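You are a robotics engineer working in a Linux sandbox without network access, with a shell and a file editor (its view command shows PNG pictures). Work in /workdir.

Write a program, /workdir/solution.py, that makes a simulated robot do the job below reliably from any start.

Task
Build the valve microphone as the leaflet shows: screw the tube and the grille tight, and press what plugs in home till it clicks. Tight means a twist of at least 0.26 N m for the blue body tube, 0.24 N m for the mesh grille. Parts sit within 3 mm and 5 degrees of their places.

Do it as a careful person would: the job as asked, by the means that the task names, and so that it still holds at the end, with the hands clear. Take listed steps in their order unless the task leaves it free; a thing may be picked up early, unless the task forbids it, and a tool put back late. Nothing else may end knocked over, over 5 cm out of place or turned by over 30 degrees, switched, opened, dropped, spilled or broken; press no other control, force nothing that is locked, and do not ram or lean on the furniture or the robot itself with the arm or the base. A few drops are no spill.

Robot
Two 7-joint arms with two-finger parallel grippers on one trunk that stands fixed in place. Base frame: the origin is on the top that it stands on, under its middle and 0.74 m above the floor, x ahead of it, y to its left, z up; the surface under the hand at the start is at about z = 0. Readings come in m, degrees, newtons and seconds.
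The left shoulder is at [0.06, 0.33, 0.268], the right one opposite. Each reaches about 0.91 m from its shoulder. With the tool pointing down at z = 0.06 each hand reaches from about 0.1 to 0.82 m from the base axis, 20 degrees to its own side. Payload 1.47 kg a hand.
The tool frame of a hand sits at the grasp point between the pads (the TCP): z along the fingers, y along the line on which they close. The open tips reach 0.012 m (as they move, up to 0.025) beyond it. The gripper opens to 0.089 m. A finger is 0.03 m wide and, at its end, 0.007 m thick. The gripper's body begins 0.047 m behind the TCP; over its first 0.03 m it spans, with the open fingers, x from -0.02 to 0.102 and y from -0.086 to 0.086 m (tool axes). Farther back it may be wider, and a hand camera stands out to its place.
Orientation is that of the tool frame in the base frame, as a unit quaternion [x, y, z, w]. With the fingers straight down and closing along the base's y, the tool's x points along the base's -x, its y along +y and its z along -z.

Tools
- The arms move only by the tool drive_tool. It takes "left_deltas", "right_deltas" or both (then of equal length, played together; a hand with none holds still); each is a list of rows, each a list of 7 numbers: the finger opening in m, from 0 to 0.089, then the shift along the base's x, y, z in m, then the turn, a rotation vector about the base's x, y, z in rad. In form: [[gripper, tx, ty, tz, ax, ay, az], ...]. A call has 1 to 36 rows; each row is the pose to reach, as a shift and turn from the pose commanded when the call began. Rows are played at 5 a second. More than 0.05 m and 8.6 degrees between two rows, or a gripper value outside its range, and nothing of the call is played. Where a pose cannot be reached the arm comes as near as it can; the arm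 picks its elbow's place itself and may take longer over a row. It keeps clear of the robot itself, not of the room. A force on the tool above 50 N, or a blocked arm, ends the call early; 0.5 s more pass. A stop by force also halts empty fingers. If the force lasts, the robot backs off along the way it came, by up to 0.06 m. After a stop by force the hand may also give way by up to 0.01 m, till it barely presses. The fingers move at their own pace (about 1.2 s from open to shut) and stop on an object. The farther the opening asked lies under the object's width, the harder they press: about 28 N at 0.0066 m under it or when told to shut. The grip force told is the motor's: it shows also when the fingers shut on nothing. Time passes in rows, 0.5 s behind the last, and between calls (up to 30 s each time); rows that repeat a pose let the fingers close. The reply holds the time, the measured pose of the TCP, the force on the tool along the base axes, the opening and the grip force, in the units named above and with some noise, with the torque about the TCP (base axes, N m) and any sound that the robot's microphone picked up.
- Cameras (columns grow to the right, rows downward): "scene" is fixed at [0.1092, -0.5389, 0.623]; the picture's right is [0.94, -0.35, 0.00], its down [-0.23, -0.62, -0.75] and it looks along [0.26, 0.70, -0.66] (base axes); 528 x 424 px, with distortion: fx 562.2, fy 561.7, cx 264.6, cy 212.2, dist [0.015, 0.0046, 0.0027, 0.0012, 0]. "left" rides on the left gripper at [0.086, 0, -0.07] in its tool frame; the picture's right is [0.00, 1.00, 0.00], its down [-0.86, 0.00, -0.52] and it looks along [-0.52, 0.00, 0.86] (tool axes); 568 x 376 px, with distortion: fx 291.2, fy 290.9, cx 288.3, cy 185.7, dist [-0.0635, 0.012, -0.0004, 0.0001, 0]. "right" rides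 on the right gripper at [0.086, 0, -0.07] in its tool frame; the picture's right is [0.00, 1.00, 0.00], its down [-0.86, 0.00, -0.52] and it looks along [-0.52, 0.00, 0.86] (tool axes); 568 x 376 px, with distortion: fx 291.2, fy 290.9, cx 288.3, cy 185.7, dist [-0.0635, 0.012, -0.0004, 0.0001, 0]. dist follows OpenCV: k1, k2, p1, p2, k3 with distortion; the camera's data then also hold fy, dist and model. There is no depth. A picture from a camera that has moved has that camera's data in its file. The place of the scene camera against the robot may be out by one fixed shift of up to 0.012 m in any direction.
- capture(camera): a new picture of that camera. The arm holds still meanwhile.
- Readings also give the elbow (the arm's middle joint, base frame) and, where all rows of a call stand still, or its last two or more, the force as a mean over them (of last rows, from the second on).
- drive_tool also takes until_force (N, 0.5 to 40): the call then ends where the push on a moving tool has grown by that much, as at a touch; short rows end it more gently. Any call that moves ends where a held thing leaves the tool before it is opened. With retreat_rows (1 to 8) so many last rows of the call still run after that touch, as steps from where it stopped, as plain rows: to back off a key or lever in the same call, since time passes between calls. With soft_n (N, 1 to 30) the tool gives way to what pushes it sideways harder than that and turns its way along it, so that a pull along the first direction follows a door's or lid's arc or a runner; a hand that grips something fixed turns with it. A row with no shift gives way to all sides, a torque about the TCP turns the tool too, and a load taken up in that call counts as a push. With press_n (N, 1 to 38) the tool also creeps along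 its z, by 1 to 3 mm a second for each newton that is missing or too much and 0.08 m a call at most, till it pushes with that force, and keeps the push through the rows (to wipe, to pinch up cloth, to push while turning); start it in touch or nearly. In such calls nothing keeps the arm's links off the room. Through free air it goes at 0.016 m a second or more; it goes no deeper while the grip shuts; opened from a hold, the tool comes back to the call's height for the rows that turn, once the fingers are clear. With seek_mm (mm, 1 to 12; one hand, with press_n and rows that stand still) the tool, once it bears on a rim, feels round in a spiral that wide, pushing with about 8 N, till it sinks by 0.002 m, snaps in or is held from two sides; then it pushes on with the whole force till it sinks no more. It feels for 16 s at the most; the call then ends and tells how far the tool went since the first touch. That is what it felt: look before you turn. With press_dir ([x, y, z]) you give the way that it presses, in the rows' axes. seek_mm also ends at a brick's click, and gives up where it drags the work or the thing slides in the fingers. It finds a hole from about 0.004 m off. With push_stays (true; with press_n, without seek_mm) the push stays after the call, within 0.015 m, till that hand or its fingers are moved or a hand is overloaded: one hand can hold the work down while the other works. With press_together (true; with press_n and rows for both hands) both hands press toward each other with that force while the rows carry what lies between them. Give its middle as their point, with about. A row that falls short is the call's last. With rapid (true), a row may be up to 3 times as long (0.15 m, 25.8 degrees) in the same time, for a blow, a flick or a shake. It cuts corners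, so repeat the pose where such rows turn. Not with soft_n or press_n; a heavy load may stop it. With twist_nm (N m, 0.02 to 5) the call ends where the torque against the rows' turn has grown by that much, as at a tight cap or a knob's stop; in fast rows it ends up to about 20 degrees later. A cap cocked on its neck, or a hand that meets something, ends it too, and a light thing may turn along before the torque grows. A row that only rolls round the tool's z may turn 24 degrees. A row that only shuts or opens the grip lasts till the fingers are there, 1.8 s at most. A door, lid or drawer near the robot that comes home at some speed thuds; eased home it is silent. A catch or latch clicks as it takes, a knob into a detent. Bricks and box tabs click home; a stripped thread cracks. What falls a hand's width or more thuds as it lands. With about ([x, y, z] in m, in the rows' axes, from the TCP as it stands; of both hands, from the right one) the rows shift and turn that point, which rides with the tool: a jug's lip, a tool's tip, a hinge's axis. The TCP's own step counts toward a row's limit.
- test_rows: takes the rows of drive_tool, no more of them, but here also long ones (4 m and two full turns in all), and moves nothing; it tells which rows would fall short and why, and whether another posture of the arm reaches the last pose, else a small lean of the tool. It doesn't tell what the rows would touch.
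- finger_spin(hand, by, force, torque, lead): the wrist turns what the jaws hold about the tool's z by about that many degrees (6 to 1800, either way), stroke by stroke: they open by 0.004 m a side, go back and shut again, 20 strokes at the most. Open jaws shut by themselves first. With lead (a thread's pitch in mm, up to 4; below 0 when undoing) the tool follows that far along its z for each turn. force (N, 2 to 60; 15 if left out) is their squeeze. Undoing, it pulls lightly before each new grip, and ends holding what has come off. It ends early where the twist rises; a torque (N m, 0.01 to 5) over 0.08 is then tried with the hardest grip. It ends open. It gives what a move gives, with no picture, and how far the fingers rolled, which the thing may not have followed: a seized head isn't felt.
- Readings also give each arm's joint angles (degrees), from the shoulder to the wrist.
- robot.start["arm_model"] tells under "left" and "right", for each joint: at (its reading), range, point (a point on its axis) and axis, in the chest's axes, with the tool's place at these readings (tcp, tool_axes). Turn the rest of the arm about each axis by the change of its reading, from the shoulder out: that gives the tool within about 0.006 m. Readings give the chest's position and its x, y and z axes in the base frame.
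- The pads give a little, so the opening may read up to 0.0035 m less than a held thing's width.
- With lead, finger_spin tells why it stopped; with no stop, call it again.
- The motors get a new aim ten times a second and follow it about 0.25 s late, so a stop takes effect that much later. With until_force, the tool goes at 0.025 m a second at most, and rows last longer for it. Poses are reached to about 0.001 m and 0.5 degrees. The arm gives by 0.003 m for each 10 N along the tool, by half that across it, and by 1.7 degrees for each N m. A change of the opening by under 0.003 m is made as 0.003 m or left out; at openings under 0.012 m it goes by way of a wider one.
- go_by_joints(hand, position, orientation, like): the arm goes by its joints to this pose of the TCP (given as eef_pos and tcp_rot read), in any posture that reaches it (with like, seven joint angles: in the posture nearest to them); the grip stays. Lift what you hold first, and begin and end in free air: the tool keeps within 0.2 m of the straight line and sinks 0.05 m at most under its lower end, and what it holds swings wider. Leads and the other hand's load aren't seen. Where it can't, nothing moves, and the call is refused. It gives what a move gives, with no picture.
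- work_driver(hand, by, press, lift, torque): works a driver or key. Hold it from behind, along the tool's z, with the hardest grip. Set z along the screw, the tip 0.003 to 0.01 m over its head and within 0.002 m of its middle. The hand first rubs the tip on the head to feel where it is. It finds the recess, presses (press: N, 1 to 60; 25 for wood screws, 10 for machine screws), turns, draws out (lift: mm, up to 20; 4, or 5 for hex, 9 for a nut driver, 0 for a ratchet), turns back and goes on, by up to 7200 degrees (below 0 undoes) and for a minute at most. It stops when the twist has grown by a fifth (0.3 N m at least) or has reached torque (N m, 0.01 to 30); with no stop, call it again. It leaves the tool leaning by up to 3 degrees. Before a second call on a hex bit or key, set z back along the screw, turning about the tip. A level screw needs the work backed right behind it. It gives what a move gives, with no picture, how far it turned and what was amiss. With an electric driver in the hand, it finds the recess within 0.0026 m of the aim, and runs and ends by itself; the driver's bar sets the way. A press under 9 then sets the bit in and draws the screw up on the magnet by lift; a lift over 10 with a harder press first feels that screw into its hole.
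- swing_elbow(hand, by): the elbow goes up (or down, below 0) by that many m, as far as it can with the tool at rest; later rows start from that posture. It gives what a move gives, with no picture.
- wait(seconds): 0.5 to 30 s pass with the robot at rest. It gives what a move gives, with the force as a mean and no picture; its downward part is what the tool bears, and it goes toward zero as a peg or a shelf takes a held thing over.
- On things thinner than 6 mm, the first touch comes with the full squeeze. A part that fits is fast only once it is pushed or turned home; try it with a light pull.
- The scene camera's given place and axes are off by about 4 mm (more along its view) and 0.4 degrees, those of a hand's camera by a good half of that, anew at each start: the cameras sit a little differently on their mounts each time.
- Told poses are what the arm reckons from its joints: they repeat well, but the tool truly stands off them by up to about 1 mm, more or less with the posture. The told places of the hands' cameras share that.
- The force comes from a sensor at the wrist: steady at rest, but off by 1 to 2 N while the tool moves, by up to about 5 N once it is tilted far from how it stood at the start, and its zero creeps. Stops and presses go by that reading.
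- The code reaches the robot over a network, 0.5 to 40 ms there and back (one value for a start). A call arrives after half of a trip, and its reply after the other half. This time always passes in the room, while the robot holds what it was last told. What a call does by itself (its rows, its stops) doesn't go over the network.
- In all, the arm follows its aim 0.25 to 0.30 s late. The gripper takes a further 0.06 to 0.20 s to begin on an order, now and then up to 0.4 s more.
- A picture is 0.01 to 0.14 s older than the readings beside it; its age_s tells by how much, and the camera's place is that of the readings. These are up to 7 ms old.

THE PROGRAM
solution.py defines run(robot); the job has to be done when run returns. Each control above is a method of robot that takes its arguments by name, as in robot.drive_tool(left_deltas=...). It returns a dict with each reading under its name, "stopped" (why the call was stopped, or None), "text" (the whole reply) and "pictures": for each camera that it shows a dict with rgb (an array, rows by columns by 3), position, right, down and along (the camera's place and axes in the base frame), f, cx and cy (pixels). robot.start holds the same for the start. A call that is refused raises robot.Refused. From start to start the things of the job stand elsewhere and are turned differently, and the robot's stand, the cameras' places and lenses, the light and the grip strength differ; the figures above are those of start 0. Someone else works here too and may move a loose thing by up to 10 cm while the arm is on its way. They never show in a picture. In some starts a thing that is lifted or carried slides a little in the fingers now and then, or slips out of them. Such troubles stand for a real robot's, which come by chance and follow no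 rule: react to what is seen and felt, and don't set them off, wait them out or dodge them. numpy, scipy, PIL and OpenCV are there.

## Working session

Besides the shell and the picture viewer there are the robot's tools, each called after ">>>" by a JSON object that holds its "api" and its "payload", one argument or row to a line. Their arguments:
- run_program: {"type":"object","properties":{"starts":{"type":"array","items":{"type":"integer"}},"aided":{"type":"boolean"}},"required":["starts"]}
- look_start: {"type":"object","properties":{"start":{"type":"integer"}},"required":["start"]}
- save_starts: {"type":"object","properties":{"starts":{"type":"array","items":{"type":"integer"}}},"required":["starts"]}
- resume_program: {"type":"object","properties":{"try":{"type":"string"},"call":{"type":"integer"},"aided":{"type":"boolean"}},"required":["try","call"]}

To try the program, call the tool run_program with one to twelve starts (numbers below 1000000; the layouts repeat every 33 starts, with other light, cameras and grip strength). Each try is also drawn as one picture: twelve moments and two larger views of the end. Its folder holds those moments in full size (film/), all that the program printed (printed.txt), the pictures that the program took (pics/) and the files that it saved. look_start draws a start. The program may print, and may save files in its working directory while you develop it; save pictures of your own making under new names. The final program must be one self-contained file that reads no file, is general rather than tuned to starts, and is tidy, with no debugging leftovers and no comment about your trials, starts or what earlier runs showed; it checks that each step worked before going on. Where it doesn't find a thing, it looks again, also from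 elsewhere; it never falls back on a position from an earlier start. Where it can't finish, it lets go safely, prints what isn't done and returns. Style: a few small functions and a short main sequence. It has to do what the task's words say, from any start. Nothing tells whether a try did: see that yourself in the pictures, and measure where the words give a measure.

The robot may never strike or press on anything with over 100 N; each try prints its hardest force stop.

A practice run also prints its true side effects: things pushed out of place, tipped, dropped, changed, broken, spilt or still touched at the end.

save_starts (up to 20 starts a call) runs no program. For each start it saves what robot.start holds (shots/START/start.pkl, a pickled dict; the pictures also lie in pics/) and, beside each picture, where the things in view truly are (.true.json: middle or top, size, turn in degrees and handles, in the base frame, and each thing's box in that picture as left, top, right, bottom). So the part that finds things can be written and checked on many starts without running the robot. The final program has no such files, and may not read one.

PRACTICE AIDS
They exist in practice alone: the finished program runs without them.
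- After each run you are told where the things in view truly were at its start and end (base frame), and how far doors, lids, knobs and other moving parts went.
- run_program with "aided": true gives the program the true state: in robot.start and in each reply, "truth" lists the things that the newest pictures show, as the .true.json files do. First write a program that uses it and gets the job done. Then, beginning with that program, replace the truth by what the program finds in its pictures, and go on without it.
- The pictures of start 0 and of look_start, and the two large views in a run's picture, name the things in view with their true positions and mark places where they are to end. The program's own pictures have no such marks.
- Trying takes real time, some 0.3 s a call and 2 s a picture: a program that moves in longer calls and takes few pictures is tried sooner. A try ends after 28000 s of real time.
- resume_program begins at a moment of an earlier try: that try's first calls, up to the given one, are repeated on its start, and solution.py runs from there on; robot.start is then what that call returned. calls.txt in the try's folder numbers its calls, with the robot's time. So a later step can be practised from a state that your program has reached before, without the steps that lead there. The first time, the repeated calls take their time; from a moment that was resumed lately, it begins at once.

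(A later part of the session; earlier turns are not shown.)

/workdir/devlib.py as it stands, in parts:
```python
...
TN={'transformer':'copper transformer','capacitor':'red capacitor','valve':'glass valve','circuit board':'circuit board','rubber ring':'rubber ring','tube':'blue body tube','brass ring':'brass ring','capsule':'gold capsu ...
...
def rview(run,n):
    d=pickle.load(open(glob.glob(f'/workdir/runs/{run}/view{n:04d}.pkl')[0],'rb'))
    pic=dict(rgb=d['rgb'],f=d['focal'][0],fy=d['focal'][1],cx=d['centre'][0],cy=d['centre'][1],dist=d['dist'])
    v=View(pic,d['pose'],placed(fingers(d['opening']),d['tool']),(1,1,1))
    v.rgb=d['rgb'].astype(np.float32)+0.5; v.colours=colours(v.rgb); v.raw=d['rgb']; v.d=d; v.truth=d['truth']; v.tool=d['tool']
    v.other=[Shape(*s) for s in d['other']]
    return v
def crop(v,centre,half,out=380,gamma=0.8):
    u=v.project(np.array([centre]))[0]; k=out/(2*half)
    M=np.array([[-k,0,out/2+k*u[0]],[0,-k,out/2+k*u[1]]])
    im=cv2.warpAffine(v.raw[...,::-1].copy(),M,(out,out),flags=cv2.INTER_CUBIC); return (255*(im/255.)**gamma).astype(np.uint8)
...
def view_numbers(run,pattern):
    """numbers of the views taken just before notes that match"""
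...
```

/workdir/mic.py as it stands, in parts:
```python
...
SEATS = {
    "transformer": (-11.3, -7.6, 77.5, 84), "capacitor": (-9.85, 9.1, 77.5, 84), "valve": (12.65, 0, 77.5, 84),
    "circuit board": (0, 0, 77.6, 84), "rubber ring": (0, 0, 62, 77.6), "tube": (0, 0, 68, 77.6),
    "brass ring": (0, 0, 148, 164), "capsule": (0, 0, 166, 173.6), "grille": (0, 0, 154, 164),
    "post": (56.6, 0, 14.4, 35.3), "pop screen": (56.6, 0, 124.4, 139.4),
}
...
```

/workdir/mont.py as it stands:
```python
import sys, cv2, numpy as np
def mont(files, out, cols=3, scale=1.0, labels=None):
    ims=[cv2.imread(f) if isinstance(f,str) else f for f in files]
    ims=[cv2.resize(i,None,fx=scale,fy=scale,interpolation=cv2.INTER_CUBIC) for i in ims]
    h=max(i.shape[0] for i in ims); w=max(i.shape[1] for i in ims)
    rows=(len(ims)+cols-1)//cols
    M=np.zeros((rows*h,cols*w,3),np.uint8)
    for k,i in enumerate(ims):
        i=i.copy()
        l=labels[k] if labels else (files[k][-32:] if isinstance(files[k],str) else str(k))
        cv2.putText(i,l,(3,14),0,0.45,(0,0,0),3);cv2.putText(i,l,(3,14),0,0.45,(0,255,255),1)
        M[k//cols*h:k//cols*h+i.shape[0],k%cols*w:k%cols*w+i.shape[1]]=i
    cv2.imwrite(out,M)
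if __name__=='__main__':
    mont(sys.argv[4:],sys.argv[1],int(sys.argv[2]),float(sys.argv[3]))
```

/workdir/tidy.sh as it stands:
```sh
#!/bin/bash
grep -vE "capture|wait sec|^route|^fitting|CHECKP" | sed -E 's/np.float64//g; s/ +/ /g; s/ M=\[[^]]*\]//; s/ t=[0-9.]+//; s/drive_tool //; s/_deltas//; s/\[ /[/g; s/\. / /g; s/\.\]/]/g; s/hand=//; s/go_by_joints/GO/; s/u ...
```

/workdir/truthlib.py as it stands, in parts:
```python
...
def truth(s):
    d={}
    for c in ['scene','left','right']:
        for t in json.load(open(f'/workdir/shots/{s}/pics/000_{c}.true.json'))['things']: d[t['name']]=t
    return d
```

```bash
cd /workdir && cat t58.py; cat devlib.py | head -60; sed -n 1,223p src/30_vision.py
```

```text
from devlib import *
import sys
# t58 RUN REGEX [k] [half]: own and watcher views before a note, with the load's and base's outlines
run,pat=sys.argv[1:3]; k=int(sys.argv[3]) if len(sys.argv)>3 else 0; half=float(sys.argv[4]) if len(sys.argv)>4 else 50
ns,l=view_numbers(run,pat)[k]; print(ns,l[:200]); ims=[]
for n in ns[-2:]:
    v=rview(run,n); d=v.d; print(n,d['side'],list(d.keys()))
    name=[x for x in SEATS if x in l][0]; c=np.array(v.truth['microphone base']['centre']) if 'microphone base' in v.truth else d['places']['base'][:3,3]
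    p=apply(d['places']['base'],np.array([[*SEATS[name][:2],SEATS[name][3]+8]])*MM)[0]
    ims.append(crop(v,p,half,560)); print(v.truth.get(TN[name]))
cv2.imwrite('v/a.png',np.hstack(ims))
import pickle,cv2,numpy as np,time,glob
from mic import *
from mont import mont
np.set_printoptions(precision=2,suppress=True,linewidth=200)
def toolpose(w,h):
    T=shift(*w[h+'_eef_pos']); T[:3,:3]=Rotation.from_quat(w[h+'_tcp_rot']).as_matrix(); return T
def campose(p):
    T=shift(*p['position']); T[:3,:3]=Rotation.from_matrix(np.c_[p['right'],p['down'],p['along']]).as_matrix(); return T
def mkview(e,white=(1,1,1),mode='cam',mount=EYE):
    n,h,az,el,r=e; p=r['pictures'][h]; C=campose(p)
    if mode=='tool': C=toolpose(r['w'],h)@CAMERA
    w=r['w'][h+'_opening'] if 'w' in r else 0.0887
    v=View(p,C@mount,placed(fingers(w),C@inv(CAMERA)),white); v.raw=p['rgb']; v.hand=h; v.name=n; v.truth={t['name']:t for t in r.get('truth',[])}; v.tool=C@inv(CAMERA); v.opening=w
    return v
def overlay(v,shapes,T,out=380,half=None,centre=None,others=(),screen=None,gamma=0.8):
    s=Sight(v,shapes,inv(v.pose)@T,(v.fingers if screen is None else screen)+list(others),2)
    if len(s.at)<2: return np.zeros((out,out,3),np.uint8)
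    u=(s.at.min(0)+s.at.max(0))/2 if centre is None else v.project(np.array([centre]))[0]
    half=half or (np.ptp(s.at,axis=0).max()*0.6+3); k=out/(2*half)
    M=np.array([[-k,0,out/2+k*u[0]],[0,-k,out/2+k*u[1]]])
    im=cv2.warpAffine(v.raw[...,::-1].copy(),M,(out,out),flags=cv2.INTER_CUBIC); im=(255*(im/255.)**gamma).astype(np.uint8)
    for p in s.at@M[:,:2].T+M[:,2]: cv2.circle(im,(int(p[0]*16),int(p[1]*16)),14,(0,255,0),-1,cv2.LINE_AA,4)
    return im
TN={'transformer':'copper transformer','capacitor':'red capacitor','valve':'glass valve','circuit board':'circuit board','rubber ring':'rubber ring','tube':'blue body tube','brass ring':'brass ring','capsule':'gold capsule','grille':'mesh grille','post':'metal post','pop screen':'pop screen','base':'microphone base'}
MOUNTS=pickle.load(open('/workdir/mounts.pkl','rb'))
def views(run,idx=None):
    s=int(run.split('start')[1]); L=pickle.load(open(f'/workdir/runs/{run}/log.pkl','rb'))
    return [mkview(L[i],white=cast(s,L[i][1]),mount=nudge(EYE,MOUNTS[s,L[i][1]])) for i in (range(len(L)) if idx is None else idx)]
def extent(shapes):
    pts=np.concatenate([skin(s,0.001) for s in shapes]); return (pts.min(0)+pts.max(0))/2
def from_truth(name,t,shapes=None):
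    shapes=shapes or SHAPES[name]; c=inv(shift(*extent(shapes))); out=[]
    for k in range(4):
        if t['tilt']<30 or t['tilt']>150: out.append(shift(*t['centre'])@turn('z',t['yaw']+90*k)@turn('y',t['tilt'])@c)
        else: out.append(shift(*t['centre'])@turn('z',t['yaw']+90*k)@turn('y',t['tilt'])@c)
    return out
def best_from_truth(name,V,shapes=None,doubt=(1,1,1,2,2,3)):
    t=[v.truth[TN[name]] for v in V if TN[name] in v.truth][0]; shapes=shapes or SHAPES[name]
    res=[fit(shapes,T,V,doubt,reaches=(6,3,2)) for T in from_truth(name,t,shapes)]
    return max(res,key=lambda r:r[1].mean())

import functools
@functools.lru_cache(None)
def cast(s,h): return colour_cast(pickle.load(open(f'/workdir/shots/{s}/start.pkl','rb'))['pictures'][h])

BASE=SHAPES['base']; TN.update({'beige board':'beige parts board','purple board':'purple parts board'})

def rview(run,n):
    d=pickle.load(open(glob.glob(f'/workdir/runs/{run}/view{n:04d}.pkl')[0],'rb'))
    pic=dict(rgb=d['rgb'],f=d['focal'][0],fy=d['focal'][1],cx=d['centre'][0],cy=d['centre'][1],dist=d['dist'])
    v=View(pic,d['pose'],placed(fingers(d['opening']),d['tool']),(1,1,1))
    v.rgb=d['rgb'].astype(np.float32)+0.5; v.colours=colours(v.rgb); v.raw=d['rgb']; v.d=d; v.truth=d['truth']; v.tool=d['tool']
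    v.other=[Shape(*s) for s in d['other']]
    return v
def crop(v,centre,half,out=380,gamma=0.8):
    u=v.project(np.array([centre]))[0]; k=out/(2*half)
    M=np.array([[-k,0,out/2+k*u[0]],[0,-k,out/2+k*u[1]]])
    im=cv2.warpAffine(v.raw[...,::-1].copy(),M,(out,out),flags=cv2.INTER_CUBIC); return (255*(im/255.)**gamma).astype(np.uint8)
import re
def view_numbers(run,pattern):
# ---------------------------------------------------------------- seeing

SWELL = 0.3  # pixels by which all of a thing's edges may seem to lie farther out or in


def colours(rgb):
    """Redness, yellowness and lightness of each pixel, all as logarithms."""
    return np.log(rgb + np.float32(8)) @ np.float32([[1, 0, 1 / 3], [-1, 1, 1 / 3], [0, -1, 1 / 3]])


def colour_cast(picture):
    """The camera's cast in this light, as a factor for each channel, judged by the table's wood."""
    seen = colours(picture["rgb"]).reshape(-1, 3)
    wood = seen[(np.abs(seen - WOOD) < [0.14, 0.18, 0.7]).all(1)]
    red, yellow, _ = np.median(np.r_[wood, [WOOD] * 500], axis=0) - WOOD
    return np.exp([red, 0, -yellow])


class View:
    """A hand camera's picture, with the place that it was taken from."""

    def __init__(self, picture, pose, fingers, cast):
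        self.pose, self.fingers = pose, fingers
        self.focal = np.array([picture["f"], picture["fy"]])
        self.centre = np.array([picture["cx"], picture["cy"]])
        self.dist = picture["dist"]
        self.rgb = cv2.GaussianBlur(picture["rgb"].astype(np.float32), (0, 0), 0.6) / np.float32(cast)
        self.size = np.array(self.rgb.shape[1::-1])
        self.colours = colours(self.rgb)
        self.grounds = {paint: self._density(paint) for paint in ("wood", "beige", "purple")}
        self.strange, self.table = 0.01 + 0.1 * self._density("steel"), self._table_density()
        self.blind = self.covered(fingers)
        self.maps = {}

    def pixels(self, points):
        """Pixels of points given in the camera's axes."""
        depth = np.maximum(points[..., 2], 0.001)
        x, y = np.clip(points[..., 0] / depth, -1.5, 1.5), np.clip(points[..., 1] / depth, -1.5, 1.5)
        r2 = x * x + y * y
        k1, k2, p1, p2, _ = self.dist
        scale = 1 + r2 * (k1 + k2 * r2) + 2 * (p2 * x + p1 * y)
        (fx, fy), (cx, cy) = self.focal.tolist(), self.centre.tolist()
        return np.stack([cx + fx * (x * scale + p2 * r2), cy + fy * (y * scale + p1 * r2)], axis=-1)

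    def project(self, points):
        return self.pixels(apply(inv(self.pose).astype(points.dtype), points))

    def indices(self, points):
        """The rows and columns at which these points show; those outside fall on the border."""
        return tuple(np.moveaxis(np.clip(self.project(points) + 0.5, 0, self.size - 1).astype(int), -1, 0)[::-1])

    def shows(self, pixels, margin=2):
        return ((pixels > margin) & (pixels < self.size - 1 - margin)).all(-1)

    def covered(self, shapes):
        """The pixels that these shapes cover, and the picture's border."""
        mask = np.ones(self.size[::-1], np.uint8)
        mask[1:-1, 1:-1] = 0
        for shape in shapes:
            points = apply(inv(self.pose), skin(shape, shape.half.max() / 5))
            if (points[:, 2] > 0.02).sum() > 2:
                hull = cv2.convexHull(np.int32(np.rint(self.pixels(points[points[:, 2] > 0.02]))))
                cv2.polylines(cv2.fillConvexPoly(mask, hull, 1), [hull], True, 1, 4)
        return mask > 0

    def without(self, shapes):
        """The same view, blind where these shapes stand."""
        view = copy(self)
        view.blind = self.blind | self.covered(shapes)
        return view

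    def _density(self, paint):
        total = 0
        for share, *tone in np.float32(PAINTS[paint]) / 100:
            mean, sd = np.reshape(tone, (2, 3))
            total = total + share / sd.prod() / 16 * np.exp(-0.5 * np.square((self.colours - mean) / sd) @ np.ones(3, np.float32))
        return total

    def _table_density(self):
        """How common each pixel's tone is on the table as this picture shows it, with its shadows and its sheen."""
        sizes = np.array([0.015, 0.02, 0.15])
        bins = np.clip((self.colours - WOOD) / sizes + 12, 0, 23).astype(int)
        smooth = cv2.blur(self.colours, (7, 7))
        table = (np.abs(smooth - WOOD) < [0.11, 0.15, 1.2]).all(2) & (np.abs(smooth - self.colours)[..., 2] < 0.08)
        counts = gaussian_filter(np.histogramdd(bins[table], [np.arange(25)] * 3)[0], 1)
        return np.float32(counts / (table.sum() + 5000) / sizes.prod())[tuple(np.moveaxis(bins, 2, 0))]

    def _weave(self):
        """From 0 to 1: how finely each spot is patterned both ways."""
        grain = cv2.medianBlur(np.sqrt(cv2.cornerMinEigenVal(np.log(self.rgb.mean(2) + 40), 5).clip(0)), 5)
        return 1 / (1 + ((0.015 + 1.3 * np.median(grain)) / (grain + 1e-6)) ** 4)

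    def likeness(self, paint):
        """For each pixel, from 0 to 1, how much more it looks like this paint than like the table or a board."""
        if paint not in self.maps:
            density = self._density(paint)
            ground = sum(d for p, d in self.grounds.items() if p != paint) + self.table * (paint not in self.grounds)
            self.maps[paint] = density / (density + self.strange + ground)
            if paint == "mesh":
                self.maps[paint] = self._weave() * (0.6 + 0.4 * cv2.blur(self.maps[paint], (5, 5)))
        return self.maps[paint]


def sample(image, pixels):
    flat = pixels.reshape(-1, pixels.shape[-2], 2).astype(np.float32)
    values = cv2.remap(image, flat, None, cv2.INTER_LINEAR, borderMode=cv2.BORDER_REPLICATE)
    return values.reshape(pixels.shape[:-1] + image.shape[2:])


class Sight:
    """The edges that some shapes should show in one view, and the picture's contrast across them."""

    def __init__(self, view, shapes, to_camera, screen, reach):
        eye = inv(to_camera)[:3, 3]
        spacings = [4 * norm(s.pose[:3, 3] - eye) / view.focal[0] * max(1, s.half.max() / 0.03) for s in shapes]
        lines = [outline(s, eye, spacing) for s, spacing in zip(shapes, spacings)]
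        owner = np.repeat(np.arange(len(shapes)), [line.shape[1] for line in lines])
        points, way, inward = np.concatenate(lines, axis=1)
        at, ahead, inside = (view.pixels(apply(to_camera, points + 1e-4 * d)) for d in (0, way, inward))
        keep = view.shows(at, 3)
        opaque = [s for s in shapes + placed(screen, inv(to_camera) @ inv(view.pose)) if s.paint != "glass"]
        keep[keep] = ~Solid(opaque).hides(points[keep], eye)
        along = unit(ahead - at)[keep]
        normal = along @ [[0, 1], [-1, 0]]
        self.view, self.points, self.at, self.owner = view, points[keep], at[keep], owner[keep]
        self.normal = normal * np.where((normal * (inside - at)[keep]).sum(1) > 0, -1, 1)[:, None]
        self.offsets = np.arange(-reach, reach + 0.1, 0.5)
        self.contrast = np.zeros((0, len(self.offsets)))
        if keep.any():
            self.contrast = self._contrast([s.paint for s in shapes], along)

    def _contrast(self, paints, along):
        offsets = np.arange(self.offsets[0] - 4, self.offsets[-1] + 4.1, 0.5)
        line = self.at[:, None] + offsets[:, None] * self.normal[:, None]
        strip = line + np.array([-1.2, 0, 1.2])[:, None, None, None] * along[:, None]
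        rgb = sample(self.view.rgb, strip).mean(0)[:, 6:-6]
        change, level = rgb[:, 4:] - rgb[:, :-4], (rgb[:, 4:] + rgb[:, :-4]) / 2 + 10
        shading = unit(level) * (change * unit(level)).sum(2, keepdims=True)
        contrast = norm(2.5 * (change - shading) + shading, axis=2) / (cv2.blur(norm(level, axis=2), (9, 1)) + 30)
        for k in np.unique(self.owner):
            like = cv2.blur(sample(self.view.likeness(paints[k]), strip[:, self.owner == k]).mean(0), (5, 1))
            within, beyond = 0.3 + 0.7 * like[:, 4:-12], 1 - 0.7 * like[:, 14:-2]
            contrast[self.owner == k] *= within * beyond / beyond.max(1, keepdims=True)
        return contrast

    def slide(self, to_camera):
        """How many pixels each edge point has moved outward if the shapes stand at this pose."""
        return ((self.view.pixels(apply(to_camera, self.points)) - self.at) * self.normal).sum(1)


def align(targets, doubt, reaches=(8, 3, 2), ties=None):
    """Fits unknowns of the given standard deviations so that edges lie where the pictures show them.

    Each target is (view, shapes, a function from the unknowns to the shapes' pose in the camera, other shapes
    in the way); ties(unknowns) should come near zero too. Returns the unknowns and each target's share of edges found."""
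    doubt = np.asarray(doubt, float)
    x, identity = np.zeros(len(doubt)), np.eye(len(doubt))
    for reach in reaches:
        sights = [Sight(view, shapes, pose(x * doubt), screen, reach + 1) for view, shapes, pose, screen in targets]
        contrast = np.concatenate([s.contrast for s in sights])
        if len(contrast) < 6:
            return x * doubt, np.zeros(len(targets))
        owner = np.repeat(np.eye(len(targets)), [len(s.at) for s in sights], axis=0)
        J = np.concatenate([np.array([s.slide(t[2]((x + 0.01 * e) * doubt)) for e in identity]).T / 0.01
                            for s, t in zip(sights, targets)])
        step = np.r_[best_overlap(J, contrast, x, reach) if reach > 3 else 0 * x, np.zeros(len(targets))]
        J = np.c_[J, SWELL * owner]
        slack, K = np.zeros(1), np.zeros((1, len(step)))
        if ties and reach <= 3:
            slack = ties(x * doubt)
            K = np.array([(ties((x + 0.05 * e) * doubt) - slack) / 0.05 for e in identity] + [0 * slack] * len(targets)).T
        for blur in (1.5, 1.0, 0.7, 0.7):
            offset, strength = nearest_edges(contrast, sights[0].offsets, J @ step, blur)
            weight, hold = strength / (1 + ((offset - J @ step) / blur) ** 2) ** 2, 1 / (1 + ((slack + K @ step) / 4) ** 2)
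            step = np.linalg.solve(J.T * weight @ J + K.T * hold @ K + np.eye(len(step)),
                                   J.T @ (weight * offset) - K.T @ (hold * slack) - np.r_[x, np.zeros(len(targets))])
        x = x + step[:len(x)]
    return x * doubt, (strength * np.exp(-(offset - J @ step) ** 2 / 1.5)) @ owner / (owner.sum(0) + 6 / len(targets))


def best_overlap(J, contrast, x, reach):
    """A random search for the step that lays the most edge points on contrast."""
    random = np.random.default_rng(0)
    rows = random.permutation(len(J))[:400]
    table = cv2.GaussianBlur(contrast[rows] / (contrast[rows] + 0.15), (7, 1), 1.5)
    table[:, [0, -1]] = np.median(table, axis=1, keepdims=True)
    J, middle = J[rows], table.shape[1] // 2
    gains, ways = np.linalg.eigh(J.T @ J / len(J))
    scale = ways * np.minimum(1.2, 0.4 * reach / np.sqrt(np.abs(gains) + 1e-9))
    steps = np.zeros((1, len(x)))
    for width, keep in ((1, 40), (0.4, 20), (0.2, 8), (0.1, 1)):
        parents = steps[random.integers(len(steps), size=1000)]
        steps = np.r_[steps, parents + width * random.normal(size=parents.shape) @ scale.T]
        columns = np.clip(np.rint(2 * steps @ J.T).astype(int) + middle, 0, 2 * middle)
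        merit = table[np.arange(len(J)), columns].mean(1) - 0.002 * ((x + steps) ** 2).sum(1)
        steps = steps[np.argsort(-merit)[:keep]]
    return steps[0]


def nearest_edges(contrast, offsets, expected, blur):
    """For each edge point the offset of the best peak of contrast near the expected one, and its strength."""
    left, middle, right = contrast[:, :-2], contrast[:, 1:-1], contrast[:, 2:]
    peaks = offsets[1:-1] + 0.25 * np.clip((left - right) / np.minimum(left - 2 * middle + right, -1e-9), -1, 1)
    strength = np.where((middle >= left) & (middle > right), middle ** 2 / (middle ** 2 + 0.1 ** 2), 0)
    best = (strength * np.exp(-0.5 * ((peaks - expected[:, None]) / (1.5 * blur)) ** 2)).argmax(1)
    rows = np.arange(len(best))
    return peaks[rows, best], strength[rows, best]


def fit(shapes, T, views, doubt, others=(), reaches=(8, 3, 2), ties=None):
    """The pose near T at which the shapes match the views, and the share of their edges found.

    The doubt holds three shifts in mm and three turns in degrees along the shapes' own axes."""
    pivot = shift(*middle_of(shapes))

    def moved(x):
        return T @ nudge(pivot, x) @ inv(pivot)

    targets = [(v, shapes, lambda x, back=inv(v.pose): back @ moved(x), v.fingers + list(others)) for v in views]
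    x, found = align(targets, spans(doubt), reaches, ties and (lambda x: ties(moved(x))))
    return moved(x), found @ found / (found.sum() + 1e-9)
```

```bash
cd /workdir && cat > t70.py <<'E'
from devlib import *
import sys
# own and watcher views before the k-th notes; wide crops around the load
run,pat=sys.argv[1:3]; ks=[int(k) for k in sys.argv[3].split(',')]; half=float(sys.argv[4]); rows=[]
for k in ks:
    ns,l=view_numbers(run,pat)[k]; print(ns[-2:],l[:60]); ims=[]
    for n in ns[-2:]:
        v=rview(run,n); d=v.d
        name=[x for x in SEATS if x in l][0]
        p=np.array(v.truth[TN[name]]['centre'])
        ims.append(crop(v,p,half,420))
    rows.append(np.vstack(ims))
cv2.imwrite('v/a.png',np.hstack(rows))
E
sed -n 60,80p devlib.py; python t70.py 035_start7 "^relate post" 0,2,4 130; cp v/a.png v/b.png; python t70.py 035_start19 "^relate post" 0,2,4 130
```

```text
def view_numbers(run,pattern):
    """numbers of the views taken just before notes that match"""
    out=[];last=[]
    for l in open(glob.glob(f'/workdir/runs/{run}/log.txt')[0]):
        m=re.match(r'  #(\d+) capture',l)
        if m: last=(last+[int(m.group(1))])[-3:]
        elif re.search(pattern,l): out.append((list(last),l.strip()))
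    return out
[939, 945] relate post [0.36 0.59 0.18 0.55] [ 0.12 -0.09 -0.05] [ 0.09
[1096, 1103] relate post [0.43 0.6  0.16 0.58] [-0.06 -0.19  0.07] [ 0.13
[1206, 1213] relate post [0.43 0.59 0.22 0.48] [ 0.13  0.26 -0.21] [-0.41
[1698, 1709] relate post [0.64 0.53 0.36 0.48] [ 0.14 -0.02 -0.09] [0.   
[1891, 1899] relate post [0.59 0.52 0.04 0.46] [-0.22  0.01  0.34] [-0.04
[2062, 2070] relate post [0.58 0.51 0.04 0.46] [-0.1   0.03  0.  ] [-0.02
```

View /workdir/v/b.png

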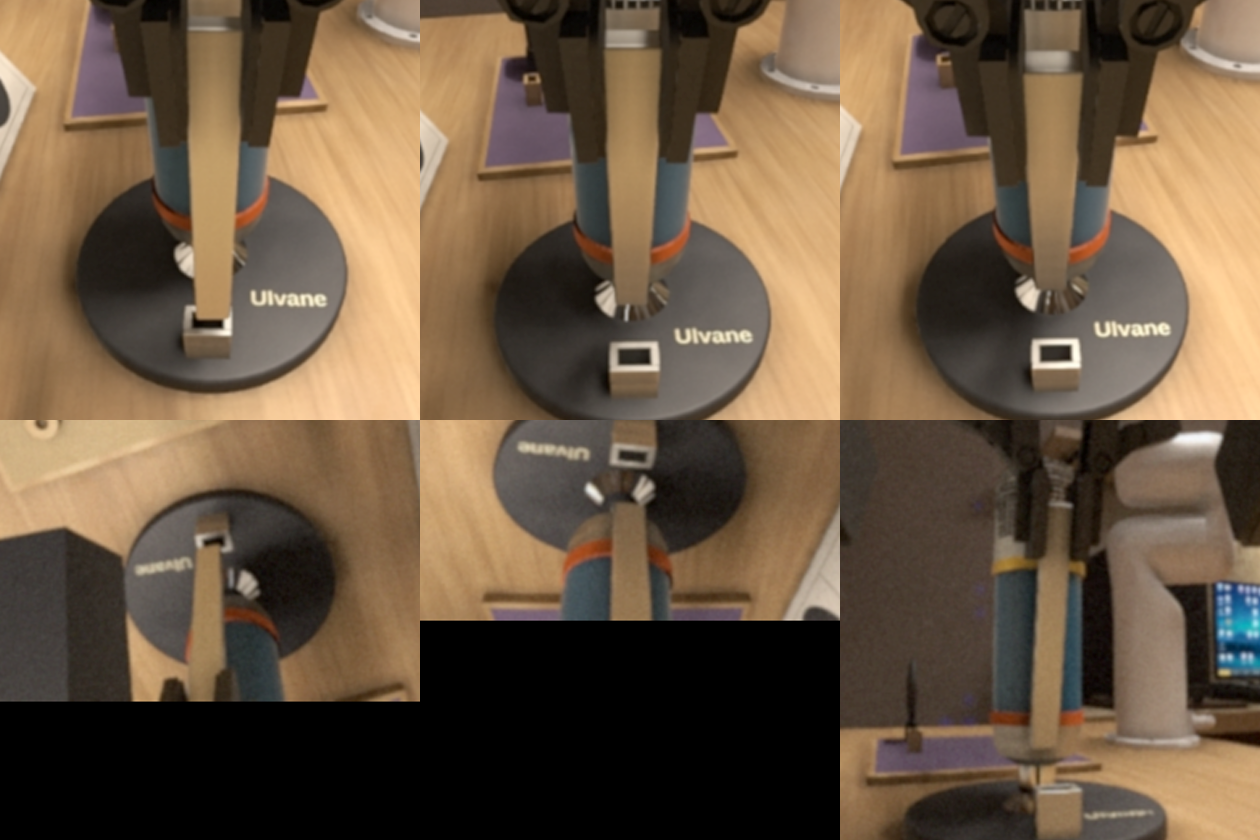

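View /workdir/v/a.png

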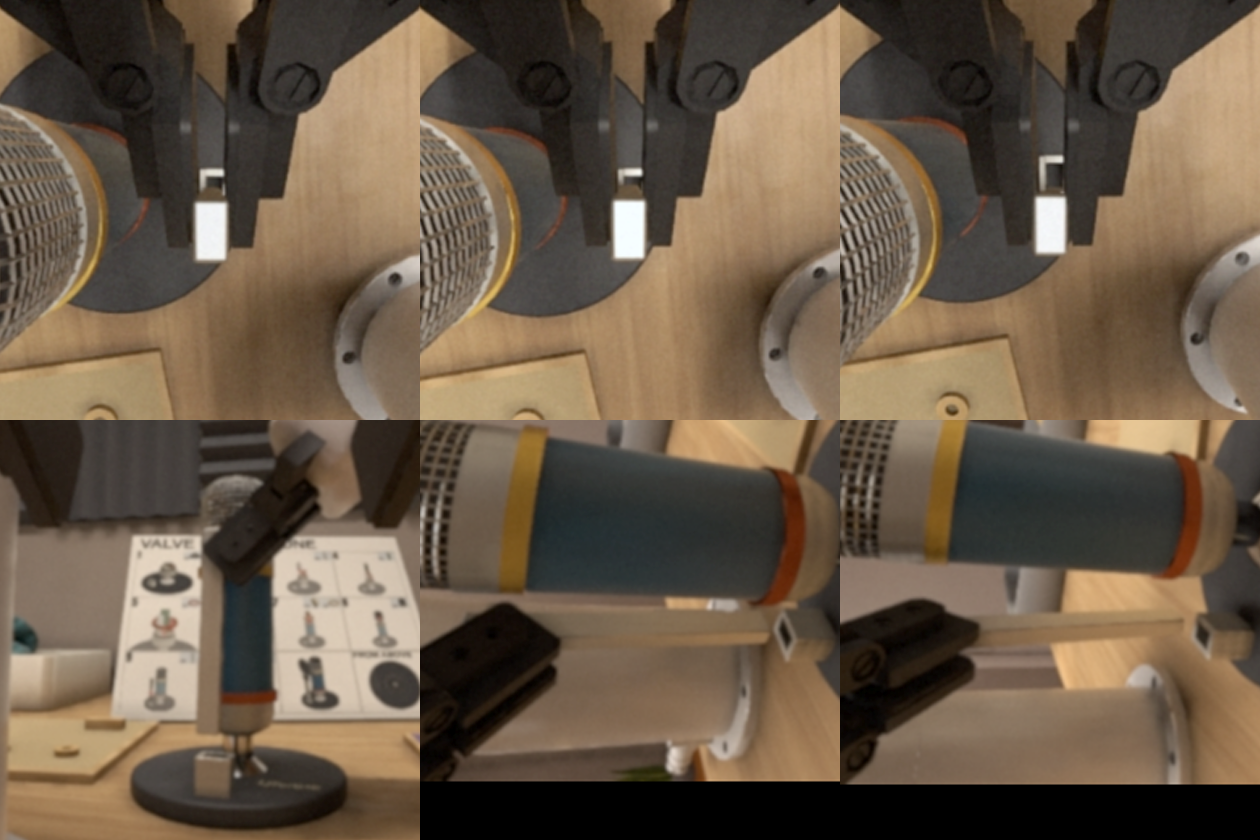

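```bash
cd /workdir && for p in transformer capacitor valve "circuit board" tube "brass ring" capsule grille post "pop screen"; do echo -n "$p: "; for r in runs/03[45]_*; do grep -hE "^(sought $p|TROUBLE the $p did not (go in|click))" $r/log.txt | sed -E "s/^sought $p ([0-9]+) .*/\1/; s/TROUBLE.*go in/X/; s/TROUBLE.*click.*/!/" | tr '\n' ',' ; echo -n ' '; done; echo; done; grep -n "def outline" -A32 src/10_geometry.py; cat src/55_grips.py
```

```text
transformer: 0, 5, 0, 0, 2, 0,!,0,!,X,0,!, 0, 0, 0, 0, 0, 6, 0, 0, 7, 0, 0, 0, 0, 0, 0, 0, 
capacitor: 4, 0, 0, 0, 0,  0,!,0, 2, 0, 4, 0, 0, 0, 4, 0, 0, 0, 0, 0, 0, 0, 0, 
valve: 0, 0, 0, 0, 2,  0, 3, 9, 0, 0, 0, 0, 0, 0, 0, 3, 0, 0, 0, 36, 0, 
circuit board: 0, 4, 2, 0, 3,   8, 5, 1, 3, 0, 0, X,0, 5, 43, 11, 0, 14, 0, 0, 0, 
tube: 0, 0, 0, 0,    0, 0, 0, 12, 0, 0, 0, 0, 7, 2,  0, 0, 3, 0, 
brass ring: 0, 0, 0, 0,    0, 0, 0, 0, 0, 5, 0, 0, 0, 0,  0, 6, 0, 0, 
capsule: 0, 57, 0, 3,    72, 0, 0, 0, 0, 0, 11, 0, 70,!,62,!,X,0, 11,  0, 0, 22, 0, 
grille: 0, 0, 0, 12,    19, 0, 28, 0, 3, 0, 0, 0, 2, 0,  0, 8, 0, 14, 
post: 0, 6, 0, 0,!,0,!,    0, 0, 0, 0, 7, 5, 5, 0, X,X,0,!, X,10,  0, 0, 35,!,0,!,0,!,6, 4, 
pop screen: 0, 3, 0,     6, 9, X,0, 0, 0, 2, 36, 0,  0,  4, 0, 4, 0, 
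130:def outline(shape, eye, spacing):
131-    """Points on a shape's edges and silhouette, with the edge's direction and the way into the shape."""
132-    up, half, lines = EYE[2, :3], shape.half, []
133-    for end in shape.rims:
134-        walls = [(half[:2] + shape.taper * end * half[2], 1)] + [(shape.bore, -1)] * bool(shape.bore[0])
135-        for size, side in walls:
136-            points, normals = loop(size, shape.round, spacing)
137-            lines.append((points + end * half[2] * up, np.cross(up, normals), -side * normals - end * up))
138-    z = spread(half[2], spacing)[:, None]
139-    if shape.round:
140-        e = apply(inv(shape.pose), eye[None])[0]
141-        cosine = (half[0] + shape.taper * e[2]) / (np.hypot(e[0], e[1]) + 1e-9)
142-        angles = np.arctan2(e[1], e[0]) + np.array([-1, 1]) * np.arccos(cosine) if abs(cosine) < 1 else []
143-        corners = [half[0] * np.array([np.cos(a), np.sin(a), 0]) for a in angles]
144-    else:
145-        corners = [np.array([i * half[0], j * half[1], 0]) for i, j in product((-1, 1), repeat=2)]
146-    for corner in corners:
147-        way, one = up + shape.taper * unit(corner), np.ones_like(z)
148-        lines.append((corner + z * way, one * way, -one * unit(corner)))
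149-    if not lines:
150-        return np.zeros((3, 0, 3))
151-    points, way, inward = (np.concatenate(x) for x in zip(*lines))
152-    return np.array([apply(shape.pose, points), way @ shape.pose[:3, :3].T, inward @ shape.pose[:3, :3].T])
153-
154-
155-def sparse(points, radius):
156-    """So few of the points that each of the others is within this radius of one."""
157-    kept, gaps = [], np.full(len(points), np.inf)
158-    while gaps.max() > radius:
159-        kept.append(points[gaps.argmax()])
160-        gaps = np.minimum(gaps, norm(points - kept[-1], axis=1))
161-    return np.array(kept)
162-


# ---------------------------------------------------------------- grips

DOWN = turn("y", 180)
ROUND = tuple(range(0, 360, 15))
THREADED = ("tube", "grille")
Grasp = namedtuple("Grasp", "pose width opening cost kind")

# How a part is held for fitting: width, rolls round its axis, and heights on it of the finger tips, best first.
TOP_GRIPS = {
    "transformer": [(13.9, ROUND, (17, 18.5, 20, 21.5))],
    "capacitor": [(10.5, ROUND, (32.5, 34))],
    "valve": [(16, ROUND, (30, 33, 36))],
    "circuit board": [(11.6, (90, 270), (73, 76))],
    "rubber ring": [(22, ROUND, (0.5, 2))],
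    "tube": [(51.8, ROUND, (52, 58, 64))],
    "brass ring": [(56.4, ROUND, (0.5, 2, 3.5))],
    "capsule": [(32, (0, 180), (17, 20, 22))],
    "grille": [(53, ROUND, (22, 28, 34))],
    "post": [(13.9, (0, 180), (102, 110)), (7.8, (90, 270), (102, 110))],
    "pop screen": [(7, (90, 270), (82, 88))],
}
# How a lying part is taken across: width, rolls, heights on it up to which the fingers reach, and how far they pass its axis.
SIDE_GRIPS = {
    "transformer": [(13.9, ROUND, (15.5, 14, 17), (6, 4.5, 3))],
    "capacitor": [(10.5, ROUND, (27, 22, 17), (4.5, 3.5, 2.5))],
    "valve": [(16, ROUND, (27, 22, 32), (7, 5, 3.5))],
    "tube": [(51.8, ROUND, (46, 38, 54, 30), (14, 9, 5))],
    "grille": [(54, ROUND, (18, 24, 12), (14, 9, 5))],
}
# How a flat part is taken by the corners of slanted fingers, which serves both where it lies and for fitting it:
# width, rolls, the height on it at which it is best held, and the height that the fingers stay above as far aside as given last.
FLAT_GRIPS = {
    "circuit board": [(22, (0, 180), 84, 79, 2.5)],
    "capsule": [(32, (0, 180), 25, 4, 30)],
    "post": [(13.9, (0, 180), 110, 85, 30), (7.8, (90, 270), 110, 85, 30)],
    "pop screen": [(81, (0, 180), 64.5, 40, 30)],
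}
# How a part that lies hemmed in is taken across some axis, only to carry it out into the open: width, the height on the part and
# the slants of that axis, rolls, where on it the fingers begin, how far they lean, and how far they pass it.
LEANS, ENDWISE = (0, 15, 30, 45), (90, 270)
LOOSE_GRIPS = {
    "transformer": [(13.9, 0, (0,), ROUND, (12, 20), (0, 20), (6, 4.5)), (28.5, 14.2, ENDWISE, (0,), (-7, -15), LEANS, (6, 4))],
    "capacitor": [(10.5, 0, (0,), ROUND, (24, 34), (0, 20), (4, 3)), (42.6, 21.3, ENDWISE, (0,), (-6, -15), LEANS, (4, 2.5))],
    "valve": [(16, 0, (0,), ROUND, (28, 37), (0, 20), (7, 5)), (54, 27, ENDWISE, (0,), (-7, -15), LEANS, (6.5, 4))],
    "circuit board": [(4.8, 0, (0,), ROUND, (90,), (0,), (4, 2.8)), (30, 0, (0,), (0, 180), (15, 25, 35, 45), (0,), (2.2,))],
    "capsule": [(32, 25, (-38, -19, 19, 38, 142, 161, 199, 218), (0, 180), (-6, -15), LEANS, (5, 3)),
                (41, 20.5, ENDWISE, (0, 180), (-6, -15), LEANS, (5, 3))],
}
WALL_WIDTHS = {"rubber ring": 6, "brass ring": 10}  # a ring that is hemmed in is taken by its wall, which flat pads find so thick


def grasp(width, gap, cost, roll, pitch, height, across=0.0, depth=0.0):
    """A grasp in a part's frame: the point of its axis at this height lies so far across the pads and behind their tips."""
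    at_pads = shift(across * MM, 0, finger_tip(width * MM) - depth * MM)
    return Grasp(turn("z", roll) @ shift(z=height * MM) @ turn("y", pitch) @ DOWN @ inv(at_pads),
                 width * MM, (width + 2 * gap) * MM, cost, (width, pitch))


@cache
def top_grasps(name):
    """Grasps for fitting a part, the upright ones cheapest."""
    pitches, gaps = {0: 0, -14: 1.5, 14: 1.5, -28: 4, 28: 4}, (6, 3.5)
    if name in THREADED:
        pitches = {0: 0}
    elif name == "rubber ring":  # it would squash between the fingers, so they spread inside it
        pitches, gaps = {0: 0}, (-5,)
    return [grasp(width, gap, 0.4 * k + 0.3 * j + 0.1 * (gaps[0] - gap) + cost, roll, pitch, tip, -15 * np.sign(pitch) * ("ring" in name))
            for k, (width, rolls, tips) in enumerate(TOP_GRIPS[name])
            for (j, tip), roll, (pitch, cost), gap in product(enumerate(tips), rolls, pitches.items(), gaps)
            ] + [g for grip in FLAT_GRIPS.get(name, ()) for g in slanted_grasps(*grip)]


def slanted_grasps(width, rolls, middle, lowest, aside):
    options = []
    for pitch, side, roll, past, gap in product(range(30, 136, 15), (-1, 1), rolls, (5, 4, 3), (6, 3.5, 2.5)):
        cosine, sine = np.cos(np.radians(pitch)), np.sin(np.radians(pitch))
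        cost = 2 + abs(pitch - 50) / 30 + 0.8 * (5 - past) + 0.1 * (6 - gap) ** 2
        if pitch <= 90:
            corner, along = max(middle, lowest + sine * min((past + aside) / cosine, 30)), min(past / cosine, 15)
            options.append(grasp(width, gap, cost, roll, side * pitch, corner - along * sine, side * (15 - along), past - along * cosine))
        else:
            options.append(grasp(width, gap, cost, roll, side * pitch, middle + past * cosine / sine, -side * 15, past / sine))
    return options


@cache
def side_grasps(name):
    options = []
    for width, rolls, edges, depths in SIDE_GRIPS[name]:
        for (j, edge), (k, depth), roll, side, lean, gap in product(enumerate(edges), enumerate(depths), rolls, (-1, 1),
                                                                    (0, -12, 12, -24, 24), (6, 3.5, 2.2)):
            slant = np.tan(np.radians(lean))
            edge -= max(slant * depth, -slant * (width / 2 + 6))
            cost = 0.25 * j + 2 * (1 - depth / depths[0]) + abs(lean) / 12 + 0.15 * (6 - gap) + 1.5 * (gap < 3)
            if (side, lean) != (1, -24):  # there the camera would be in the other hand's way
                options.append(grasp(width, gap, cost, roll, side * (90 + lean), edge, 15 * side, depth))
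    return options


@cache
def loose_grasps(name):
    options = []
    for roll, tip, gap in product(ROUND * (name in WALL_WIDTHS), (0.5, 2.5), (6, 3.5)):
        g = grasp(WALL_WIDTHS[name], gap + 5 - WALL_WIDTHS[name] / 2, 6 + tip / 2 - 0.15 * gap, 0, 0, tip)
        options.append(g._replace(pose=turn("z", roll) @ shift(y=0.0228) @ g.pose, kind="loose"))
    for k, (width, height, slants, rolls, edges, leans, depths) in enumerate(LOOSE_GRIPS.get(name, ())):
        for slant, roll, side, edge, lean, depth, gap in product(slants, rolls, (-1, 1), edges, leans, depths, (6, 3.5)):
            cost, along = 5 + k + lean / 20 + 0.6 * (depths[0] - depth) + 0.15 * (6 - gap), depth / np.cos(np.radians(lean))
            g = grasp(width, gap, cost, roll, side * (90 + lean), edge - along * np.sin(np.radians(lean)), -15 * side, along)
            if edge > -15 or not lean:
                options.append(g._replace(pose=shift(z=height * MM) @ turn("x", slant) @ g.pose, kind="loose"))
    return options


@cache
def foot_grasps(name):
    """Grasps for a part that stands on its head."""
    width = SIDE_GRIPS[name][0][0]
    return [grasp(width, 6, abs(pitch) / 25, roll, 180 + pitch, 17) for roll, pitch in product(ROUND, (0, -15, 15))]


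@cache
def cloud(opening):
    """Points on the gripper, opened by so many mm, and the room that each should have."""
    shapes = gripper(min(opening * MM, OPEN))
    fineness = [(0.004, 0.003)] * 2 + [(0.008, 0.003)] * 2 + [(0.014, 0.008)] * 2 + [(0.021, 0.012)] * 6
    patches = [skin(shape, spacing) for shape, (spacing, _) in zip(shapes, fineness)]
    return np.concatenate(patches), np.repeat([margin for _, margin in fineness], [len(p) for p in patches])


def crowding(room, margin):
    """A cost for each row of clearances: nothing where all have their margin, 10 at a touch."""
    return 10 * np.square(np.maximum(1 - room / margin, 0)).reshape(len(room), -1).max(1)


def cheapest(cost, further):
    """The index with the least cost + further(indices), and that sum. The second part is only worked out where it may matter."""
    best, least = None, NEVER
    order = np.argsort(cost)
    for chunk in np.array_split(order, len(order) // 80 + 1):
        if not len(chunk) or cost[chunk[0]] >= least:
            break
        total = cost[chunk] + further(chunk)
        if total.min() < least:
            best, least = chunk[total.argmin()], total.min()
    return best, least
```

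```bash
cd /workdir && for r in $(grep -lE "^sought capsule [2-9][0-9]" runs/03[45]_*/log.txt); do echo "== $r"; grep -E "^(in hand capsule|relate capsule|entered capsule|sought capsule|pressed capsule|DONE capsule|choices capsule|TROUBLE the caps)" $r | sed -E 's/^(relate capsule \[[^]]*\]) .* (c=.*)/\1 \2/; s/^(in hand capsule [0-9.]+) (c=[^c]*) c=[^T]*/\1 \2 /' | ./tidy.sh 150 | awk '/^choices/{c=$0; next} {if(c){print c; c=""} print}' | head -24; done
```

```text
== runs/034_start1/log.txt
choices capsule ('right', (3.89), 2.17, (32, 45), 32)
in hand capsule 0.46 c=[322.8 -180.5 37.4] tilt=90.2 TRUE [323 -181 37] tilt=90 yaw=-179.0
in hand capsule 0.66 c=[363.2 63.4 207.5] tilt=3.9 TRUE [363 64 209] tilt=1 yaw=-1.0
relate capsule [0.69 0.5 0.66 0.49] c=[363.1 63.4 207.2] tilt=3.9 TRUE [363 64 209] tilt=1 yaw=-1.0
in hand capsule 0.66 c=[363 65.5 199.6] tilt=0.3 TRUE [363 66 201] tilt=3 yaw=0.0
relate capsule [0.6 0.55 0.7 0.48] c=[362.9 65.5 200.3] tilt=0.6 TRUE [363 66 201] tilt=3 yaw=0.0
entered capsule 7.29 c=[362.3 65.7 193.8] tilt=0.5 TRUE [362 67 194] tilt=4 yaw=0.0
sought capsule 57 7 5.29 c=[363 62.1 191.8] tilt=0.4 TRUE [363 63 192] tilt=4 yaw=0.0
pressed capsule 17.16 -1.00 c=[362.7 63.4 185.5] tilt=0.7 TRUE [363 64 186] tilt=2 yaw=0.0
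DONE capsule c=[362.9 65 186.5] tilt=0.1 TRUE [363 65 186] tilt=0 yaw=0.0
== runs/034_start21/log.txt
choices capsule ('right', (5.46), 5.0, 'loose', 32)
in hand capsule 0.60 c=[304.4 -568.2 35.2] tilt=89.6 TRUE [303 -567 36] tilt=90 yaw=-132.0
choices capsule ('right', (3.2), 2.33, (32, -60), 32)
in hand capsule 0.57 c=[338.8 132.1 41.3] tilt=89.0 TRUE [338 132 42] tilt=90 yaw=-177.0
in hand capsule 0.49 c=[275 -138 206.7] tilt=0.2 TRUE [275 -137 206] tilt=1 yaw=-95.0
relate capsule [0.49 0.54 0.55 0.47] c=[275 -138 206.7] tilt=0.1 TRUE [275 -137 206] tilt=1 yaw=-95.0
in hand capsule 0.46 c=[276.1 -138.4 200.9] tilt=0.4 TRUE [276 -138 200] tilt=1 yaw=-95.0
relate capsule [0.51 0.51 0.53 0.48] c=[276.2 -138.4 200.9] tilt=0.6 TRUE [276 -138 200] tilt=1 yaw=-95.0
entered capsule 6.21 c=[275.9 -138.2 193.8] tilt=0.5 TRUE [277 -137 194] tilt=5 yaw=-96.0
sought capsule 72 11 4.01 c=[273.7 -140.2 191.6] tilt=0.6 TRUE [275 -140 192] tilt=5 yaw=-96.0
pressed capsule 14.18 -1.82 c=[273.8 -140.3 185.7] tilt=0.7 TRUE [275 -139 186] tilt=4 yaw=-96.0
DONE capsule c=[275.9 -138.6 187.6] tilt=0.4 TRUE [275 -138 186] tilt=0 yaw=-96.0
== runs/035_start19/log.txt
choices capsule ('right', (7.36), 6.12, 'loose', 32)
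in hand capsule 0.48 c=[314.5 -160.4 86 ] tilt=88.3 TRUE [314 -160 86] tilt=90 yaw=-151.0
choices capsule ('left', (3.14), 2.33, (32, -60), 32)
in hand capsule 0.63 c=[405.7 128 32.3] tilt=86.0 TRUE [405 130 33] tilt=90 yaw=29.0
in hand capsule 0.38 c=[249 216.1 208 ] tilt=0.5 TRUE [251 216 207] tilt=9 yaw=-95.0
relate capsule [0.44 0.45 0.5 0.56] c=[249.6 216 207.8] tilt=1.3 TRUE [251 216 207] tilt=9 yaw=-95.0
in hand capsule 0.41 c=[244.7 217.3 201.4] tilt=0.4 TRUE [246 217 200] tilt=8 yaw=-95.0
relate capsule [0.46 0.37 0.5 0.55] c=[244.5 217.4 201.4] tilt=0.6 TRUE [246 217 200] tilt=8 yaw=-95.0
entered capsule 7.69 c=[243.5 217.7 195.5] tilt=0.6 TRUE [245 217 194] tilt=8 yaw=-95.0
sought capsule 70 17 5.09 c=[242.9 219.7 192.9] tilt=0.6 TRUE [244 219 192] tilt=9 yaw=-95.0
pressed capsule 33.19 -4.98 c=[243.9 218.8 182.9] tilt=1.4 TRUE [245 219 186] tilt=6 yaw=-94.0
TROUBLE the capsule did not click home
in hand capsule 0.28 c=[247.5 216.7 209.6] tilt=4.7 TRUE [247 217 210] tilt=7 yaw=-95.0
relate capsule [0.45 0.38 0.44 0.53] c=[246.7 216.8 210.9] tilt=3.7 TRUE [247 217 210] tilt=7 yaw=-95.0
in hand capsule 0.39 c=[242.5 218.1 202 ] tilt=1.4 TRUE [243 218 201] tilt=8 yaw=-96.0
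relate capsule [0.46 0.4 0.46 0.55] c=[242.3 218.1 202.1] tilt=2.1 TRUE [243 218 201] tilt=8 yaw=-96.0
entered capsule 7.38 c=[242.8 217.4 195.3] tilt=0.6 TRUE [244 217 194] tilt=9 yaw=-96.0
sought capsule 62 17 5.31 c=[242 219.1 193.3] tilt=0.6 TRUE [243 219 192] tilt=9 yaw=-96.0
pressed capsule 35.18 -1.35 c=[244.5 219.2 186.6] tilt=0.6 TRUE [245 219 187] tilt=6 yaw=-96.0
TROUBLE the capsule did not click home
in hand capsule 0.52 c=[245.5 217.4 207 ] tilt=0.7 TRUE [246 217 206] tilt=7 yaw=-95.0
relate capsule [0.43 0.44 0.61 0.56] c=[244.7 217.5 207.2] tilt=0.8 TRUE [246 217 206] tilt=7 yaw=-95.0
in hand capsule 0.51 c=[242.9 217.6 201.9] tilt=0.2 TRUE [244 217 201] tilt=6 yaw=-94.0
relate capsule [0.42 0.43 0.59 0.55] c=[242.8 217.6 202 ] tilt=0.3 TRUE [244 217 201] tilt=6 yaw=-94.0
== runs/035_start7/log.txt
choices capsule ('right', (10.71), 3.33, (32, -90), 32)
in hand capsule 0.46 c=[328.7 -322.4 71.2] tilt=88.8 TRUE [328 -323 71] tilt=90 yaw=81.0
in hand capsule 0.36 c=[315.6 -37.2 205.3] tilt=0.8 TRUE [316 -38 205] tilt=1 yaw=-7.0
relate capsule [0.43 0.52 0.46 0.49] c=[315.6 -37.5 205.6] tilt=0.4 TRUE [316 -38 205] tilt=1 yaw=-7.0
in hand capsule 0.33 c=[316.4 -37 200.5] tilt=0.1 TRUE [317 -37 200] tilt=1 yaw=-8.0
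relate capsule [0.34 0.55 0.44 0.49] c=[316.5 -36.6 200.7] tilt=1.2 TRUE [317 -37 200] tilt=1 yaw=-8.0
entered capsule 7.36 c=[317.1 -35.7 194.6] tilt=0.5 TRUE [317 -36 194] tilt=2 yaw=-7.0
sought capsule 22 43 5.42 c=[316.1 -37.4 192.7] tilt=0.2 TRUE [316 -38 192] tilt=1 yaw=-7.0
pressed capsule 18.71 -0.82 c=[316.1 -37.3 186.5] tilt=0.8 TRUE [317 -38 186] tilt=0 yaw=-7.0
DONE capsule c=[316.5 -36.4 187.3] tilt=0.4 TRUE [317 -38 186] tilt=0 yaw=-7.0
```

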